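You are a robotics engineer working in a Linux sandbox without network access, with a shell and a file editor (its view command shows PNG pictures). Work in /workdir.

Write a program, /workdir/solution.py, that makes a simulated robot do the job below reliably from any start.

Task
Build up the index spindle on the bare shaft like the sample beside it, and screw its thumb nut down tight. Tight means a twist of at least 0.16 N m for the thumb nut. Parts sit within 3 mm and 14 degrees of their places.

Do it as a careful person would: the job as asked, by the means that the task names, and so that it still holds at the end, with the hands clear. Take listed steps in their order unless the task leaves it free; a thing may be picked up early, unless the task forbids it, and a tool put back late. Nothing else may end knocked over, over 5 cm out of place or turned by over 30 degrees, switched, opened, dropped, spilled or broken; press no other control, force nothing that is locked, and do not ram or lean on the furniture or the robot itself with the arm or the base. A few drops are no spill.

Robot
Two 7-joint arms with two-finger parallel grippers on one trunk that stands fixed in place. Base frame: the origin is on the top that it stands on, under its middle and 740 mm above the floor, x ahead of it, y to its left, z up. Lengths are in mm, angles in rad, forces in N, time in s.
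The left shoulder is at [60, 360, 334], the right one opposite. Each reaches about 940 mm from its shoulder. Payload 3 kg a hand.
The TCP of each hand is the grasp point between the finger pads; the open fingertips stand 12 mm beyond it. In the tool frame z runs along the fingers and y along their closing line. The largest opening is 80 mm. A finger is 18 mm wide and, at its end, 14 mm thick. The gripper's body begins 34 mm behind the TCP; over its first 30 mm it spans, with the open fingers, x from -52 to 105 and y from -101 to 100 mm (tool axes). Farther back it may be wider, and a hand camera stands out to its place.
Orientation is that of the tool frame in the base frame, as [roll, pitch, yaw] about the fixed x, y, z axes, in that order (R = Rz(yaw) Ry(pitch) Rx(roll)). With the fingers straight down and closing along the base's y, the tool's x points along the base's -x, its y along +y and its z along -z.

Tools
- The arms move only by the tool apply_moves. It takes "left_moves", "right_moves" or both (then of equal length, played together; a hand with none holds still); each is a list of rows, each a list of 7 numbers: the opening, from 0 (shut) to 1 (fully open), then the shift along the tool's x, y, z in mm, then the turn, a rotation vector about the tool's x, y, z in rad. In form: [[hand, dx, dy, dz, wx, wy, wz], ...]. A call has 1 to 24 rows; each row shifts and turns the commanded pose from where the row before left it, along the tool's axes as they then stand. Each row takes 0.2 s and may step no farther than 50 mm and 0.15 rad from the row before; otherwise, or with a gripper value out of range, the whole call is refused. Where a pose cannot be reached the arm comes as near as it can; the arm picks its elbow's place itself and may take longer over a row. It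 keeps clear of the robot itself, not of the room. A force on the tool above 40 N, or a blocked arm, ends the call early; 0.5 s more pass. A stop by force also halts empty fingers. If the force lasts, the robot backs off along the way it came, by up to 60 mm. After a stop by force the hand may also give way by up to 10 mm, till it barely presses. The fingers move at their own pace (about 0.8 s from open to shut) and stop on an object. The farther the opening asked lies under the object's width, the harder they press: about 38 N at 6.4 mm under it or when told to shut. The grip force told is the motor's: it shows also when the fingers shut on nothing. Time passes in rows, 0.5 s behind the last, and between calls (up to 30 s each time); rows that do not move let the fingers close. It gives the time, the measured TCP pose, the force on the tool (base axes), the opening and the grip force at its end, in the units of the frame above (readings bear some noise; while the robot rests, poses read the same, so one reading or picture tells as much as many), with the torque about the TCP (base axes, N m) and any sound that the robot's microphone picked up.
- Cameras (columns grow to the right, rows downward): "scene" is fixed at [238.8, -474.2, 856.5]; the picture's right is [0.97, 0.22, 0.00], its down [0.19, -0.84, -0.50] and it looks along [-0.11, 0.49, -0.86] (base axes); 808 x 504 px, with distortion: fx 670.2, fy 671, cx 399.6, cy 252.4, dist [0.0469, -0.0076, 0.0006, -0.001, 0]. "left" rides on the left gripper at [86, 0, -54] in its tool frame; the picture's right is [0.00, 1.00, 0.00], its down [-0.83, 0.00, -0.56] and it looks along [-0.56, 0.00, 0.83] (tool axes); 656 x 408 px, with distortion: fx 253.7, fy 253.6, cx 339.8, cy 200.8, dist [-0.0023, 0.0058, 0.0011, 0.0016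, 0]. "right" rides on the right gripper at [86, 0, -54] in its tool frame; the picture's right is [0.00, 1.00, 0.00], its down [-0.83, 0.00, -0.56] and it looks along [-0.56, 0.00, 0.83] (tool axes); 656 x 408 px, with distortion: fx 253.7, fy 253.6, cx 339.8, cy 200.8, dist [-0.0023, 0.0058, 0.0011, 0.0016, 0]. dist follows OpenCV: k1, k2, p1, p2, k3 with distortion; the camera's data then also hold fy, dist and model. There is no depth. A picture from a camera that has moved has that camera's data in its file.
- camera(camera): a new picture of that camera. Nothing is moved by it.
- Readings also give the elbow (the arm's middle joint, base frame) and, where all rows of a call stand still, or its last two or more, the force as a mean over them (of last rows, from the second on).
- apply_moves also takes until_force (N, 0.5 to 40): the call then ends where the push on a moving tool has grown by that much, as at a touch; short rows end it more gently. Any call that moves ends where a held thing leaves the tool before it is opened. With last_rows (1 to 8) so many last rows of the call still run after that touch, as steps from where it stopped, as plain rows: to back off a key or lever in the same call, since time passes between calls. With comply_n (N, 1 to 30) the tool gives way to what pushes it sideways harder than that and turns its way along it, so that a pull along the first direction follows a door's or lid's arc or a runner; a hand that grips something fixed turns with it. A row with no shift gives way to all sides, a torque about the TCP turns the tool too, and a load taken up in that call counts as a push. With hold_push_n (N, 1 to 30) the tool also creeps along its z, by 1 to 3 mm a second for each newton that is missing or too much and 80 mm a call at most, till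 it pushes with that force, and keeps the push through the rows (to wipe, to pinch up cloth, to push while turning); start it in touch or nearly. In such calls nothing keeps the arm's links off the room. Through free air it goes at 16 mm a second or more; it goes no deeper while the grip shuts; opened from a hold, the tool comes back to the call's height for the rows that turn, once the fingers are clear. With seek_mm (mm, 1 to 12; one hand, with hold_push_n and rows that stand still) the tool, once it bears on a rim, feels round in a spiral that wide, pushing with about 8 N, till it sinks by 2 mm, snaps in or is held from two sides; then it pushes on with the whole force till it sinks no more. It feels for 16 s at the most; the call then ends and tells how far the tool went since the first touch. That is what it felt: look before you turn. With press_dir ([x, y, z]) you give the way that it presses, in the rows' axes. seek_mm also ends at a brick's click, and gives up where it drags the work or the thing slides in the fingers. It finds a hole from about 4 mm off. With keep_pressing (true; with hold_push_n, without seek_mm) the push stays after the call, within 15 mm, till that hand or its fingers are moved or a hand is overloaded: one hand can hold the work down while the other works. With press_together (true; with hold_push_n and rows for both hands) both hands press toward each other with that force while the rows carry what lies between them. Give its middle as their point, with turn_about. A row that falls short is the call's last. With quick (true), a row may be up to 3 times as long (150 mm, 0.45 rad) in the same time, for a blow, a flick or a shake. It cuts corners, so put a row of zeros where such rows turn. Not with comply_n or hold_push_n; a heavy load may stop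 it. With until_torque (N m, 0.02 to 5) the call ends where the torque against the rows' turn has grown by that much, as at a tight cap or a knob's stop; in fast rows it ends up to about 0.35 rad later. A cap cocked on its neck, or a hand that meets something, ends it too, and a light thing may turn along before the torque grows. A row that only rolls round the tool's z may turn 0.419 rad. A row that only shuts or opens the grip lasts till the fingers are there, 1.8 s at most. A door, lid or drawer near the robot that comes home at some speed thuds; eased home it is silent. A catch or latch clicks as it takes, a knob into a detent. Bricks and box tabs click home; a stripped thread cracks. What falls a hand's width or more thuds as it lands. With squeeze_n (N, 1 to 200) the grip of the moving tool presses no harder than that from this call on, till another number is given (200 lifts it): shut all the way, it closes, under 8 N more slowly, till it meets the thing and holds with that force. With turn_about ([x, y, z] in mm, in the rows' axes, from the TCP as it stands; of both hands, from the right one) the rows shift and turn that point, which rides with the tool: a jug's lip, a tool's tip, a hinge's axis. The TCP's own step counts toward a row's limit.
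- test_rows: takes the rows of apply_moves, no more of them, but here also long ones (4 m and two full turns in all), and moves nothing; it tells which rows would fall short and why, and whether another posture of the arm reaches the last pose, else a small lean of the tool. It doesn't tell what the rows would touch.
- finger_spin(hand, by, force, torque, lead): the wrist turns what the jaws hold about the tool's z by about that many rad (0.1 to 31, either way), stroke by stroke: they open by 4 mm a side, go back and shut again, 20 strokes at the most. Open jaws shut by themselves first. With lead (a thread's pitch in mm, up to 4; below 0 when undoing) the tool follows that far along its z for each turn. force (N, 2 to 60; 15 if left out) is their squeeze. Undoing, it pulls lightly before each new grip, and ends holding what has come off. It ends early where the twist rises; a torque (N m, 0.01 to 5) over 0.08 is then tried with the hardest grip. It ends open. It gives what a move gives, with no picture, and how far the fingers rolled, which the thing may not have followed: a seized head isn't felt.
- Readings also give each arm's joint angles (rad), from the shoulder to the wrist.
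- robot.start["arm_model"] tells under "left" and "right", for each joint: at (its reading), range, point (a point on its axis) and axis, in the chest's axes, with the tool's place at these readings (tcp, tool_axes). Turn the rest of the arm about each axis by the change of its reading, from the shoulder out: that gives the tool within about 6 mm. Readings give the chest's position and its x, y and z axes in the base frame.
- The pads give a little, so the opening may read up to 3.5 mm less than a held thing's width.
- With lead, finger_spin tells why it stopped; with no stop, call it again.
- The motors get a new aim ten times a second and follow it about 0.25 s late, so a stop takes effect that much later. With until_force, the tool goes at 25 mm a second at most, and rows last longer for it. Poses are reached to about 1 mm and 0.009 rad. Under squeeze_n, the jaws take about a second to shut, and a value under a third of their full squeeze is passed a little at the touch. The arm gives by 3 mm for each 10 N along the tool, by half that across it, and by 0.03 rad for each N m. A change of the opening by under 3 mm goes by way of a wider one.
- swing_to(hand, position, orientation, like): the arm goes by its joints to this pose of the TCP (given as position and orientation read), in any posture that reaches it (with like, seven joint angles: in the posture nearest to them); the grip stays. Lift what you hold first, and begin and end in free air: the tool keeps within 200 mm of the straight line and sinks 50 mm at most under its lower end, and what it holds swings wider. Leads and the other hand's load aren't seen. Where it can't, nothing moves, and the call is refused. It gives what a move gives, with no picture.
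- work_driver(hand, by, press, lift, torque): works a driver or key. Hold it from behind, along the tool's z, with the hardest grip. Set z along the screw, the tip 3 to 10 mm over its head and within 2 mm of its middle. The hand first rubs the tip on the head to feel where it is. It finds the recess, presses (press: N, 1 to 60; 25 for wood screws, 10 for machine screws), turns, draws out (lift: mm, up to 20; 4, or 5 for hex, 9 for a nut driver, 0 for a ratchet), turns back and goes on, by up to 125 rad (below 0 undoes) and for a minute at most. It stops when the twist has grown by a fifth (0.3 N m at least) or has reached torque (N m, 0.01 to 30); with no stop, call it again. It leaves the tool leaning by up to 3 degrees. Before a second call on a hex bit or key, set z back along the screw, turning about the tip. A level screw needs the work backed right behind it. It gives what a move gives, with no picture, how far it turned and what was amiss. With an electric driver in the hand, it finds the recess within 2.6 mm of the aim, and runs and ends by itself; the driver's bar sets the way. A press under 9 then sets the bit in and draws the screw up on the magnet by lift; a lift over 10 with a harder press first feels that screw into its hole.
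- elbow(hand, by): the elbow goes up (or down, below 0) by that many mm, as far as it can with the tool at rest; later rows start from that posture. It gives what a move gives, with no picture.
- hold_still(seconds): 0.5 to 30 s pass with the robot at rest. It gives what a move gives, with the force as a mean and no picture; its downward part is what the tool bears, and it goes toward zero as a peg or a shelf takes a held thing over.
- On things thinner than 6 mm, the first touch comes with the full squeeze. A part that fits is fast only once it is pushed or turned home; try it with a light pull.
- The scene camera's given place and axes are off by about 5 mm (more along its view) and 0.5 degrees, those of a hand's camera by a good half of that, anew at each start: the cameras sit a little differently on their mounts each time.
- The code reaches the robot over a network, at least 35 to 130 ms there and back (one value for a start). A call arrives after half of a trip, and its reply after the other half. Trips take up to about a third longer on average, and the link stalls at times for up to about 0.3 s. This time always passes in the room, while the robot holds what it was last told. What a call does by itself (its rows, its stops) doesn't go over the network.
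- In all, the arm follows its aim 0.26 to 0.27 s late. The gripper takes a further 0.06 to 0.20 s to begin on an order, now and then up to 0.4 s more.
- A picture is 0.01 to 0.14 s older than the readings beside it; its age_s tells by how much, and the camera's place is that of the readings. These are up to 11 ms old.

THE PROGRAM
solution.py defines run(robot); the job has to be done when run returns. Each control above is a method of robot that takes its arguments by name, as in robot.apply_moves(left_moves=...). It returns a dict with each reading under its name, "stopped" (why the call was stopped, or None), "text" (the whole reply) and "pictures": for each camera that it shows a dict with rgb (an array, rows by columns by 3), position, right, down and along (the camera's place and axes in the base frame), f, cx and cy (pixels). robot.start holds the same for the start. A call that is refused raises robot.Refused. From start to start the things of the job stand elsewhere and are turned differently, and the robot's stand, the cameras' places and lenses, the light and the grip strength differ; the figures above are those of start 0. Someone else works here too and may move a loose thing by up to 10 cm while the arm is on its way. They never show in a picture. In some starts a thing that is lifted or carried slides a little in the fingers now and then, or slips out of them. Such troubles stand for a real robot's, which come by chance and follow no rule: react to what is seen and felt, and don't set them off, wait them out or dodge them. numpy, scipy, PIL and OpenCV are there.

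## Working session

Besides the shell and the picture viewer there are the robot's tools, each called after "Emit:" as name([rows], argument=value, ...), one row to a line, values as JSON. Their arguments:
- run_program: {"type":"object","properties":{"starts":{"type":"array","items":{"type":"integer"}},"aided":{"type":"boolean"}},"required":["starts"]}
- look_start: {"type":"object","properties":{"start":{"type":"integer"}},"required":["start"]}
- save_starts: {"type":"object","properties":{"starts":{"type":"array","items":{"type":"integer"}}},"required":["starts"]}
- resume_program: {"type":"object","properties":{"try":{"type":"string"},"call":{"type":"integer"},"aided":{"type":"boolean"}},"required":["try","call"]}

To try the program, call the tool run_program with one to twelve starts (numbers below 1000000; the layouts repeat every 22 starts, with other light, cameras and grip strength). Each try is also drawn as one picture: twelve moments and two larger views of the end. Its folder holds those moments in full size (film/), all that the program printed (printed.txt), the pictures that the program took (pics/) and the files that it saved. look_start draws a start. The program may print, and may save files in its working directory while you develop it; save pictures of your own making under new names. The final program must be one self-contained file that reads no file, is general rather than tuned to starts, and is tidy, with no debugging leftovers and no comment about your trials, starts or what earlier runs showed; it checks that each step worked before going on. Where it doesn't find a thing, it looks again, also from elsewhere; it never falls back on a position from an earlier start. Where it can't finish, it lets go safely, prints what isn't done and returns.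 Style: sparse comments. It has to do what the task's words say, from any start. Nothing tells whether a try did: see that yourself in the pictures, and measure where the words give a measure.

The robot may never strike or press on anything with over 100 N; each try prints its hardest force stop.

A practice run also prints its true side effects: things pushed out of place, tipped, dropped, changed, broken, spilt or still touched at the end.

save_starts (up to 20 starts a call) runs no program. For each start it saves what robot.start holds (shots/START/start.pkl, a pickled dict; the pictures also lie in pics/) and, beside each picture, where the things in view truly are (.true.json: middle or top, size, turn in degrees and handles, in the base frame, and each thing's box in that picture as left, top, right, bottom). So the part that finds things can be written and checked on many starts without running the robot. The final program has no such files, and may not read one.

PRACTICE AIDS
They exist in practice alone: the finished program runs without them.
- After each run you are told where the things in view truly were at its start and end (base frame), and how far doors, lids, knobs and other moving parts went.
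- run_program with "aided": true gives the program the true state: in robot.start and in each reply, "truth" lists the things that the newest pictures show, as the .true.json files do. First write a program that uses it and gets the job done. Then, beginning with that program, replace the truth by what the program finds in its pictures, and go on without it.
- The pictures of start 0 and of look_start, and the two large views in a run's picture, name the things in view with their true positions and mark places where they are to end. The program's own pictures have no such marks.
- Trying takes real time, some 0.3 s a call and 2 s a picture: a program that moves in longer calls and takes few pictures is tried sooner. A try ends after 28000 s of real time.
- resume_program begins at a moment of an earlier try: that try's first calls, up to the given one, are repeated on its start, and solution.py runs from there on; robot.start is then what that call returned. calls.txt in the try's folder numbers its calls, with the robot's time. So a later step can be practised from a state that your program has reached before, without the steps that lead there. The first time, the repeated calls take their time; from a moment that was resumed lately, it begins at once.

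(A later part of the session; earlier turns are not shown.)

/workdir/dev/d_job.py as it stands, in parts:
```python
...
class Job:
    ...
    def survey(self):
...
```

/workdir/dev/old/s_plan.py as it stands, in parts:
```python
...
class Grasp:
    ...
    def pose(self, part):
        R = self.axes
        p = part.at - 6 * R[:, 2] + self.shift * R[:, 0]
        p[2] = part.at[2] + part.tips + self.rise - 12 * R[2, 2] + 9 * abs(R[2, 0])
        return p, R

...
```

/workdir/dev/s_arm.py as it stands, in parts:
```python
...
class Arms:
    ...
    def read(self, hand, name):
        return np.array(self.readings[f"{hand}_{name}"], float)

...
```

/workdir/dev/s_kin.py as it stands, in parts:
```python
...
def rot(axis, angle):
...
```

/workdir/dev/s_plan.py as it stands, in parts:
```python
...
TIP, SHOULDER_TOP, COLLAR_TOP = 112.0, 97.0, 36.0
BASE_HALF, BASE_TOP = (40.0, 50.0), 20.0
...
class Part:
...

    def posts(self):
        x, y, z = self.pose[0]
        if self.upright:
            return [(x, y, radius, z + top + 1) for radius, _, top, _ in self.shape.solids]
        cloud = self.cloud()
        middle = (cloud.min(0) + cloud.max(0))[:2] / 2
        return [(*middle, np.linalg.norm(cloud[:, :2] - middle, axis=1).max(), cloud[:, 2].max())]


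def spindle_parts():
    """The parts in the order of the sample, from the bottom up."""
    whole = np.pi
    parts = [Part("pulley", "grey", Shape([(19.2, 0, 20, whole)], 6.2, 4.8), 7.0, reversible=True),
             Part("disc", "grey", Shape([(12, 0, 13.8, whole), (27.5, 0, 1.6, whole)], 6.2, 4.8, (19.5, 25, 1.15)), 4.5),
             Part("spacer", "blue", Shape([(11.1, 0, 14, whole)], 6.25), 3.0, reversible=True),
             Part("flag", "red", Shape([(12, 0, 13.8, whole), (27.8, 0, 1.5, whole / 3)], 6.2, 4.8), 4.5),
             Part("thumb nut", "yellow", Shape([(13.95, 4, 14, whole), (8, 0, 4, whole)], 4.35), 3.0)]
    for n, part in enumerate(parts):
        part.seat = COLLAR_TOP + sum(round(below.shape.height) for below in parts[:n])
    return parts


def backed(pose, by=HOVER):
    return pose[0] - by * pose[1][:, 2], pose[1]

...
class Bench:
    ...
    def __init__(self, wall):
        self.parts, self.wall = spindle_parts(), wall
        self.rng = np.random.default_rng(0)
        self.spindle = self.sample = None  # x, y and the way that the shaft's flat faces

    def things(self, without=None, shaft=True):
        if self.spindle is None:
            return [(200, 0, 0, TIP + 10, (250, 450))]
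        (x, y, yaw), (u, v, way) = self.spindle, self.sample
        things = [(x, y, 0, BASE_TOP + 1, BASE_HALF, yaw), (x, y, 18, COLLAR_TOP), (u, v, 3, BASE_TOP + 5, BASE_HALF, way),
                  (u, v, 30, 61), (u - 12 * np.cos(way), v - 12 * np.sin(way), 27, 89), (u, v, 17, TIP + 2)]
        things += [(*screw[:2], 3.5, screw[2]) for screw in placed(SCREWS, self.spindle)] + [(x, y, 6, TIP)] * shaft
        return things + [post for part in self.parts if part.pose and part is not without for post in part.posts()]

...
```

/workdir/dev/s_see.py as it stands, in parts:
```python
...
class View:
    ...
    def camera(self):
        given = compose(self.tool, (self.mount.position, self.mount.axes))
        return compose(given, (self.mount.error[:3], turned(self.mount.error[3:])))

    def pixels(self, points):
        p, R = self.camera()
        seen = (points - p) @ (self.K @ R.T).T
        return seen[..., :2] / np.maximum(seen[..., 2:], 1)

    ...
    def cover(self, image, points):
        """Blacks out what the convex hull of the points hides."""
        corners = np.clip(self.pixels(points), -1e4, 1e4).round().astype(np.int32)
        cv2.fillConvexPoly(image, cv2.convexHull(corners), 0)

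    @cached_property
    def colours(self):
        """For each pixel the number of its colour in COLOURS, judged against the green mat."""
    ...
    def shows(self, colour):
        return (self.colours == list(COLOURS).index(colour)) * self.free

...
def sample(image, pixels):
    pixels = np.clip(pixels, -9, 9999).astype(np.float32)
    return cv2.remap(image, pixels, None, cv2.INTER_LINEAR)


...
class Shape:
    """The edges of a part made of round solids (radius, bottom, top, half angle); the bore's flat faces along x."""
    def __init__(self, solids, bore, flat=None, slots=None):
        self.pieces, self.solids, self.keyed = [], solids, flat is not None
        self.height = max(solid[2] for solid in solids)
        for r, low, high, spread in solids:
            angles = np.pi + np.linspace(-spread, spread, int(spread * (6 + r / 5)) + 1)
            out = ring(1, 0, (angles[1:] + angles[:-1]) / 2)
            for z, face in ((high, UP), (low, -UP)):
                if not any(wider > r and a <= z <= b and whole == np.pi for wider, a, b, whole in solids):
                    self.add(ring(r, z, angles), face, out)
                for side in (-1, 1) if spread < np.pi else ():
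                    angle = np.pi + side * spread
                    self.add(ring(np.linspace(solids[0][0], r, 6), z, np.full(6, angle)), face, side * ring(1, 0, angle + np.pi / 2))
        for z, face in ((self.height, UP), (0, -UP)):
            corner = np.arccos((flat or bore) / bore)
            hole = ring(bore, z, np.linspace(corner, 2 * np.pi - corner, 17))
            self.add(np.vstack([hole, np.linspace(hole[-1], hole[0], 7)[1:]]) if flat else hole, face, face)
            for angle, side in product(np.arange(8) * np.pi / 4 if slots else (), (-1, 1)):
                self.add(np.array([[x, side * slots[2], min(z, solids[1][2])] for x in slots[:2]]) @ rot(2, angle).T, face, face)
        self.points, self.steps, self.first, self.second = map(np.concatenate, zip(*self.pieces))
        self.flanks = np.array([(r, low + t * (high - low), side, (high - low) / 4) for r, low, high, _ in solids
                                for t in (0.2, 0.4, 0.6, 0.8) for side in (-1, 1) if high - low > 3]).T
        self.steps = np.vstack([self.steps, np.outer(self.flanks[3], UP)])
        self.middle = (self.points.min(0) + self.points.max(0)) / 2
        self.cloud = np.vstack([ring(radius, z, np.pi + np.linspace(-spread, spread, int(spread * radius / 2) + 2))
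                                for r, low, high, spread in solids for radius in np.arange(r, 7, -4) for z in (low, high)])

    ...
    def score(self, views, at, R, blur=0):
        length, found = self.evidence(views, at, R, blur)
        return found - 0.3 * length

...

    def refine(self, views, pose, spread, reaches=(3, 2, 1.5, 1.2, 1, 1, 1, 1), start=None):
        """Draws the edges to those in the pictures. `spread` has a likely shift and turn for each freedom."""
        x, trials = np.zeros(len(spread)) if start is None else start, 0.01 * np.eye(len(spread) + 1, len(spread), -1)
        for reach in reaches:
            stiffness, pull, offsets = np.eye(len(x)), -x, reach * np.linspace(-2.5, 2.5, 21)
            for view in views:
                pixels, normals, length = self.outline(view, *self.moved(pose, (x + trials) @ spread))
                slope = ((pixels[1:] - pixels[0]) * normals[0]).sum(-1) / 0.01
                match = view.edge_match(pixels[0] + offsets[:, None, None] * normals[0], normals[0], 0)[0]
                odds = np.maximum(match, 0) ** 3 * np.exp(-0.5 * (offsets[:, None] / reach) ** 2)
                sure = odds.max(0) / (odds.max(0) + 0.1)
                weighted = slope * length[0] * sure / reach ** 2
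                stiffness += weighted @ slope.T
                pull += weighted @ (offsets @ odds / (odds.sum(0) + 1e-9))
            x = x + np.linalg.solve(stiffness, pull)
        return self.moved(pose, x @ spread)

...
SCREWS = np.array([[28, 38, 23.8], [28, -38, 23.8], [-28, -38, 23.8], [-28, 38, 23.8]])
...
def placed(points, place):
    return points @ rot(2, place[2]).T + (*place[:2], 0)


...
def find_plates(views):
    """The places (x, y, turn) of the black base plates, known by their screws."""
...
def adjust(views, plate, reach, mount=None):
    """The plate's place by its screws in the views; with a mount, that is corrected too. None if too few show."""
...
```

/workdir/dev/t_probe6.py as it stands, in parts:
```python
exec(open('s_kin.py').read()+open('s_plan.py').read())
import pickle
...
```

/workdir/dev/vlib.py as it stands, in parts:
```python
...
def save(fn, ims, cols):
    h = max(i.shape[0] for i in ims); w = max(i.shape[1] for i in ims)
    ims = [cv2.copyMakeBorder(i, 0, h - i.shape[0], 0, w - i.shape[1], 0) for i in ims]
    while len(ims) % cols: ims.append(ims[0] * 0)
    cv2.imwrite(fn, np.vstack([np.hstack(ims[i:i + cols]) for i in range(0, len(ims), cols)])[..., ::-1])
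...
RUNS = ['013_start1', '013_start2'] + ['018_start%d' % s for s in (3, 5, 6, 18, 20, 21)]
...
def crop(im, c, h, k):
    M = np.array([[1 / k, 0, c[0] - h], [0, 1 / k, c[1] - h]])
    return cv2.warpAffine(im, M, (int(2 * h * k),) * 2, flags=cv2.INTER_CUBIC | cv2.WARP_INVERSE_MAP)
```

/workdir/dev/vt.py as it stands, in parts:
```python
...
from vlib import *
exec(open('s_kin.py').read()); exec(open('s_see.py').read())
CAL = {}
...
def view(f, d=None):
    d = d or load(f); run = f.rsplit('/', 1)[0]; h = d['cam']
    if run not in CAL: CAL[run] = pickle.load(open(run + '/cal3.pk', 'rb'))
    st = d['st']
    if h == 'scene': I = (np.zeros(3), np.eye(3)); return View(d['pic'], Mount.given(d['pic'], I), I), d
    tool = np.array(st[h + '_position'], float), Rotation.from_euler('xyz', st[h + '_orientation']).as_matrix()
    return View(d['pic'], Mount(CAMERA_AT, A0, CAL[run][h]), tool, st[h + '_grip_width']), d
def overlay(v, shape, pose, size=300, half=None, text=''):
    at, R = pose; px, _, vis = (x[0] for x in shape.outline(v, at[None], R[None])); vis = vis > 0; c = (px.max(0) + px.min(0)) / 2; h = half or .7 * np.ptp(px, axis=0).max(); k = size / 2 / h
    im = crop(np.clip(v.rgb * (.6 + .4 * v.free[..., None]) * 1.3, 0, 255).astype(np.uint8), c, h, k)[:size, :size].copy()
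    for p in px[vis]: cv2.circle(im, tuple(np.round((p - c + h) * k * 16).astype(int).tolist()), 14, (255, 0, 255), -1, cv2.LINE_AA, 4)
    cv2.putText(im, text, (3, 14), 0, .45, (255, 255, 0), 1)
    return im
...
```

```bash
cd /workdir/dev; cp s_*.py old/ 2>/dev/null
python - <<'EOF'
import re
s = open('s_see.py').read()
s = s.replace('''        """Blacks out what the convex hull of the points hides."""
        corners = np.clip(self.pixels(points), -1e4, 1e4).round().astype(np.int32)
        cv2.fillConvexPoly(image, cv2.convexHull(corners), 0)
''', '''        """Blacks out what the convex hull of the points hides."""
        p, R = self.camera()
        corners = np.clip(self.pixels(points[(points - p) @ R[:, 2] > 5]), -1e4, 1e4).round().astype(np.int32)
        if len(corners):
            cv2.fillConvexPoly(image, cv2.convexHull(corners), 0)
''')
s = s.replace("reaches=(3, 2, 1.5, 1.2, 1, 1, 1, 1), start=None):", "reaches=(3, 2, 1.5, 1.2, 1, 1, 1, 1)):")
s = s.replace("np.zeros(len(spread)) if start is None else start, 0.01", "np.zeros(len(spread)), 0.01")
s = s.replace("""        self.middle = (self.points.min(0) + self.points.max(0)) / 2
""", """        self.middle, self.size = (self.points.min(0) + self.points.max(0)) / 2, np.ptp(self.points[:, 0]) / 2
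""")
open('s_see.py', 'w').write(s)

s = open('s_plan.py').read()
s = s.replace('''    def posts(self):
        x, y, z = self.pose[0]
        if self.upright:
            return [(x, y, radius, z + top + 1) for radius, _, top, _ in self.shape.solids]
        cloud = self.cloud()
''', '''    def seated(self, plate):
        return np.array([*plate[:2], self.seat]), rot(2, plate[2])

    def posts(self, pose=None):
        at, R = pose or self.pose
        if R[2, 2] > 0.99:
            sectors = [(r, min(spread, np.pi / 2), top) for r, _, top, spread in self.shape.solids]
            return [(*(at - r * np.cos(spread) * R[:, 0])[:2], r * np.sin(spread), at[2] + top + 1) for r, spread, top in sectors]
        cloud = self.cloud(pose)
''')
s = s.replace('''def spindle_parts():
    """The parts in the order of the sample, from the bottom up."""
    whole = np.pi
    parts = [Part("pulley", "grey", Shape([(19.2, 0, 20, whole)], 6.2, 4.8), 7.0, reversible=True),
             Part("disc", "grey", Shape([(12, 0, 13.8, whole), (27.5, 0, 1.6, whole)], 6.2, 4.8, (19.5, 25, 1.15)), 4.5),
             Part("spacer", "blue", Shape([(11.1, 0, 14, whole)], 6.25), 3.0, reversible=True),
             Part("flag", "red", Shape([(12, 0, 13.8, whole), (27.8, 0, 1.5, whole / 3)], 6.2, 4.8), 4.5),
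             Part("thumb nut", "yellow", Shape([(13.95, 4, 14, whole), (8, 0, 4, whole)], 4.35), 3.0)]
    for n, part in enumerate(parts):
        part.seat = COLLAR_TOP + sum(round(below.shape.height) for below in parts[:n])
    return parts
''', '''def spindle_parts():
    whole = np.pi
    return [Part("pulley", "grey", Shape([(19.2, 0, 20, whole)], 6.2, 4.8), 7.0, reversible=True),
            Part("disc", "grey", Shape([(12, 0, 13.8, whole), (27.5, 0, 1.6, whole)], 6.2, 4.8, (19.5, 25, 1.15)), 4.5),
            Part("spacer", "blue", Shape([(11.1, 0, 14, whole)], 6.25), 3.0, reversible=True),
            Part("flag", "red", Shape([(12, 0, 13.8, whole), (27.8, 0, 1.5, whole / 3)], 6.2, 4.8), 4.5),
            Part("thumb nut", "yellow", Shape([(13.95, 4, 14, whole), (8, 0, 4, whole)], 4.35), 3.0)]


def stack(parts):
    """Gives the parts their seats on the shaft in this order, from the bottom up."""
    for n, part in enumerate(parts):
        part.seat = COLLAR_TOP + sum(round(below.shape.height) for below in parts[:n])
    return list(parts)
''')
s = s.replace("self.parts, self.wall = spindle_parts(), wall", "self.parts, self.wall = stack(spindle_parts()), wall")
s = s.replace('''        things = [(x, y, 0, BASE_TOP + 1, BASE_HALF, yaw), (x, y, 18, COLLAR_TOP), (u, v, 3, BASE_TOP + 5, BASE_HALF, way),
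                  (u, v, 30, 61), (u - 12 * np.cos(way), v - 12 * np.sin(way), 27, 89), (u, v, 17, TIP + 2)]
        things += [(*screw[:2], 3.5, screw[2]) for screw in placed(SCREWS, self.spindle)] + [(x, y, 6, TIP)] * shaft
''', '''        things = [(x, y, 0, BASE_TOP + 1, BASE_HALF, yaw), (x, y, 18, COLLAR_TOP), (u, v, 3, BASE_TOP + 5, BASE_HALF, way)]
        things += [(*screw[:2], 3.5, screw[2]) for screw in placed(SCREWS, self.spindle)] + [(x, y, 6, TIP)] * shaft
        things += [(*axis, r + 2.5, top + 2) for part in self.parts for *axis, r, top in part.posts(part.seated(self.sample))]
''')
open('s_plan.py', 'w').write(s)
EOF
cat > v10.py <<'EOF'
# sample order + shaft flat, offline
from vt import *
exec(open('s_plan.py').read())
from itertools import permutations
parts = stack(spindle_parts()); ims = []
def share(part, view, pose):
    px = view.pixels(part.cloud(pose))[None]
    return sample(view.shows(part.colour), px).sum() / (sample(view.free, px).sum() + 5)
for run in RUNS:
    fs = sorted(glob.glob(f'../runs/{run}/p*survey.pkl')); vs = [view(f)[0] for f in fs]
    cs = [view(f)[0] for f in sorted(glob.glob(f'../runs/{run}/p*calright.pkl'))]
    pl = sorted(find_plates(vs), key=lambda p: p[0]); sp, sa = pl
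    sa2 = adjust(vs + cs, sa, 5); sp = adjust(vs + cs, sp, 5); print(run, sa, sa2)
    res = []
    for order in permutations(parts[:4]):
        stack(list(order) + parts[4:])
        e = sum(p.shape.score(vs + cs, *(x[None] for x in p.seated(sa2)), 1)[0] for p in order)
        c = sum(share(p, v, p.seated(sa2)) for p in order for v in vs + cs)
        res.append((round(float(e)), round(float(c), 2), ''.join(p.name[0] for p in order)))
    print('  edges', sorted(res)[::-1][:4]); print('  colour', sorted(res, key=lambda r: -r[1])[:4])
    stack(parts)
    for p in parts[1:4:2]: ims.append(overlay(vs[-1], p.shape, p.seated(sa2), 300, 45))
    sh = Shape([(18, 0, 16, pi)], 6.0, 4.5)
    ims.append(overlay(cs[0], sh, (np.array([*sp[:2], 81]), rot(2, sp[2])), 300, 45)); ims.append(crop(cs[1].rgb.clip(0, 255).astype(np.uint8), cs[1].pixels(np.array([*sp[:2], 85])), 30, 5))
save('/tmp/a.png', ims[:24], 4)
EOF
OMP_NUM_THREADS=1 python v10.py
```

```text
013_start1 [256.   260.     3.14] [255.33 259.64   3.14]
  edges [(641, 8.14, 'pdsf'), (377, 6.5, 'pdfs'), (7, 6.72, 'psdf'), (-65, 4.04, 'pfsd')]
  colour [(641, 8.14, 'pdsf'), (-191, 7.17, 'dpsf'), (7, 6.72, 'psdf'), (377, 6.5, 'pdfs')]
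013_start2 [256.   310.     3.14] [255.32 309.54   3.14]
  edges [(579, 6.99, 'pdsf'), (329, 5.93, 'pdfs'), (-54, 6.18, 'psdf'), (-90, 3.93, 'pfsd')]
  colour [(579, 6.99, 'pdsf'), (-246, 6.47, 'dpsf'), (-54, 6.18, 'psdf'), (329, 5.93, 'pdfs')]
018_start3 [254.   362.     3.14] [255.24 360.14   3.14]
  edges [(217, 6.29, 'pdsf'), (97, 5.53, 'pdfs'), (-197, 3.16, 'pfsd'), (-200, 4.8, 'psdf')]
  colour [(217, 6.29, 'pdsf'), (97, 5.53, 'pdfs'), (-280, 5.49, 'dpsf'), (-200, 4.8, 'psdf')]
018_start5 [254.   260.     3.14] [254.47 259.44   3.14]
  edges [(626, 7.85, 'pdsf'), (332, 6.37, 'pdfs'), (-94, 6.55, 'psdf'), (-213, 4.16, 'pfsd')]
  colour [(626, 7.85, 'pdsf'), (-278, 6.98, 'dpsf'), (-94, 6.55, 'psdf'), (332, 6.37, 'pdfs')]
018_start6 [256.   360.     3.14] [255.16 359.7    3.14]
  edges [(409, 5.09, 'pdsf'), (318, 5.02, 'pdfs'), (-93, 2.74, 'pfsd'), (-96, 2.94, 'psfd')]
  colour [(409, 5.09, 'pdsf'), (318, 5.02, 'pdfs'), (-324, 4.61, 'spdf'), (-298, 4.56, 'sdpf')]
018_start18 [254.   260.     3.14] [254.7  259.74   3.14]
  edges [(572, 8.32, 'pdsf'), (369, 7.14, 'pdfs'), (-88, 7.04, 'psdf'), (-94, 4.33, 'pfsd')]
  colour [(572, 8.32, 'pdsf'), (-223, 7.42, 'dpsf'), (369, 7.14, 'pdfs'), (-88, 7.04, 'psdf')]
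018_start20 [254.   360.     3.14] [254.77 359.83   3.14]
  edges [(477, 7.36, 'pdsf'), (314, 6.71, 'pdfs'), (-43, 5.2, 'psdf'), (-62, 3.65, 'pfsd')]
  colour [(477, 7.36, 'pdsf'), (314, 6.71, 'pdfs'), (-187, 6.67, 'dpsf'), (-350, 6.02, 'dpfs')]
018_start21 [254.   360.     3.14] [254.35 360.16   3.14]
  edges [(354, 5.6, 'pdsf'), (250, 5.06, 'pdfs'), (-120, 3.35, 'pfsd'), (-130, 3.35, 'psfd')]
  colour [(354, 5.6, 'pdsf'), (250, 5.06, 'pdfs'), (-288, 4.97, 'dpsf'), (-157, 4.8, 'psdf')]
```

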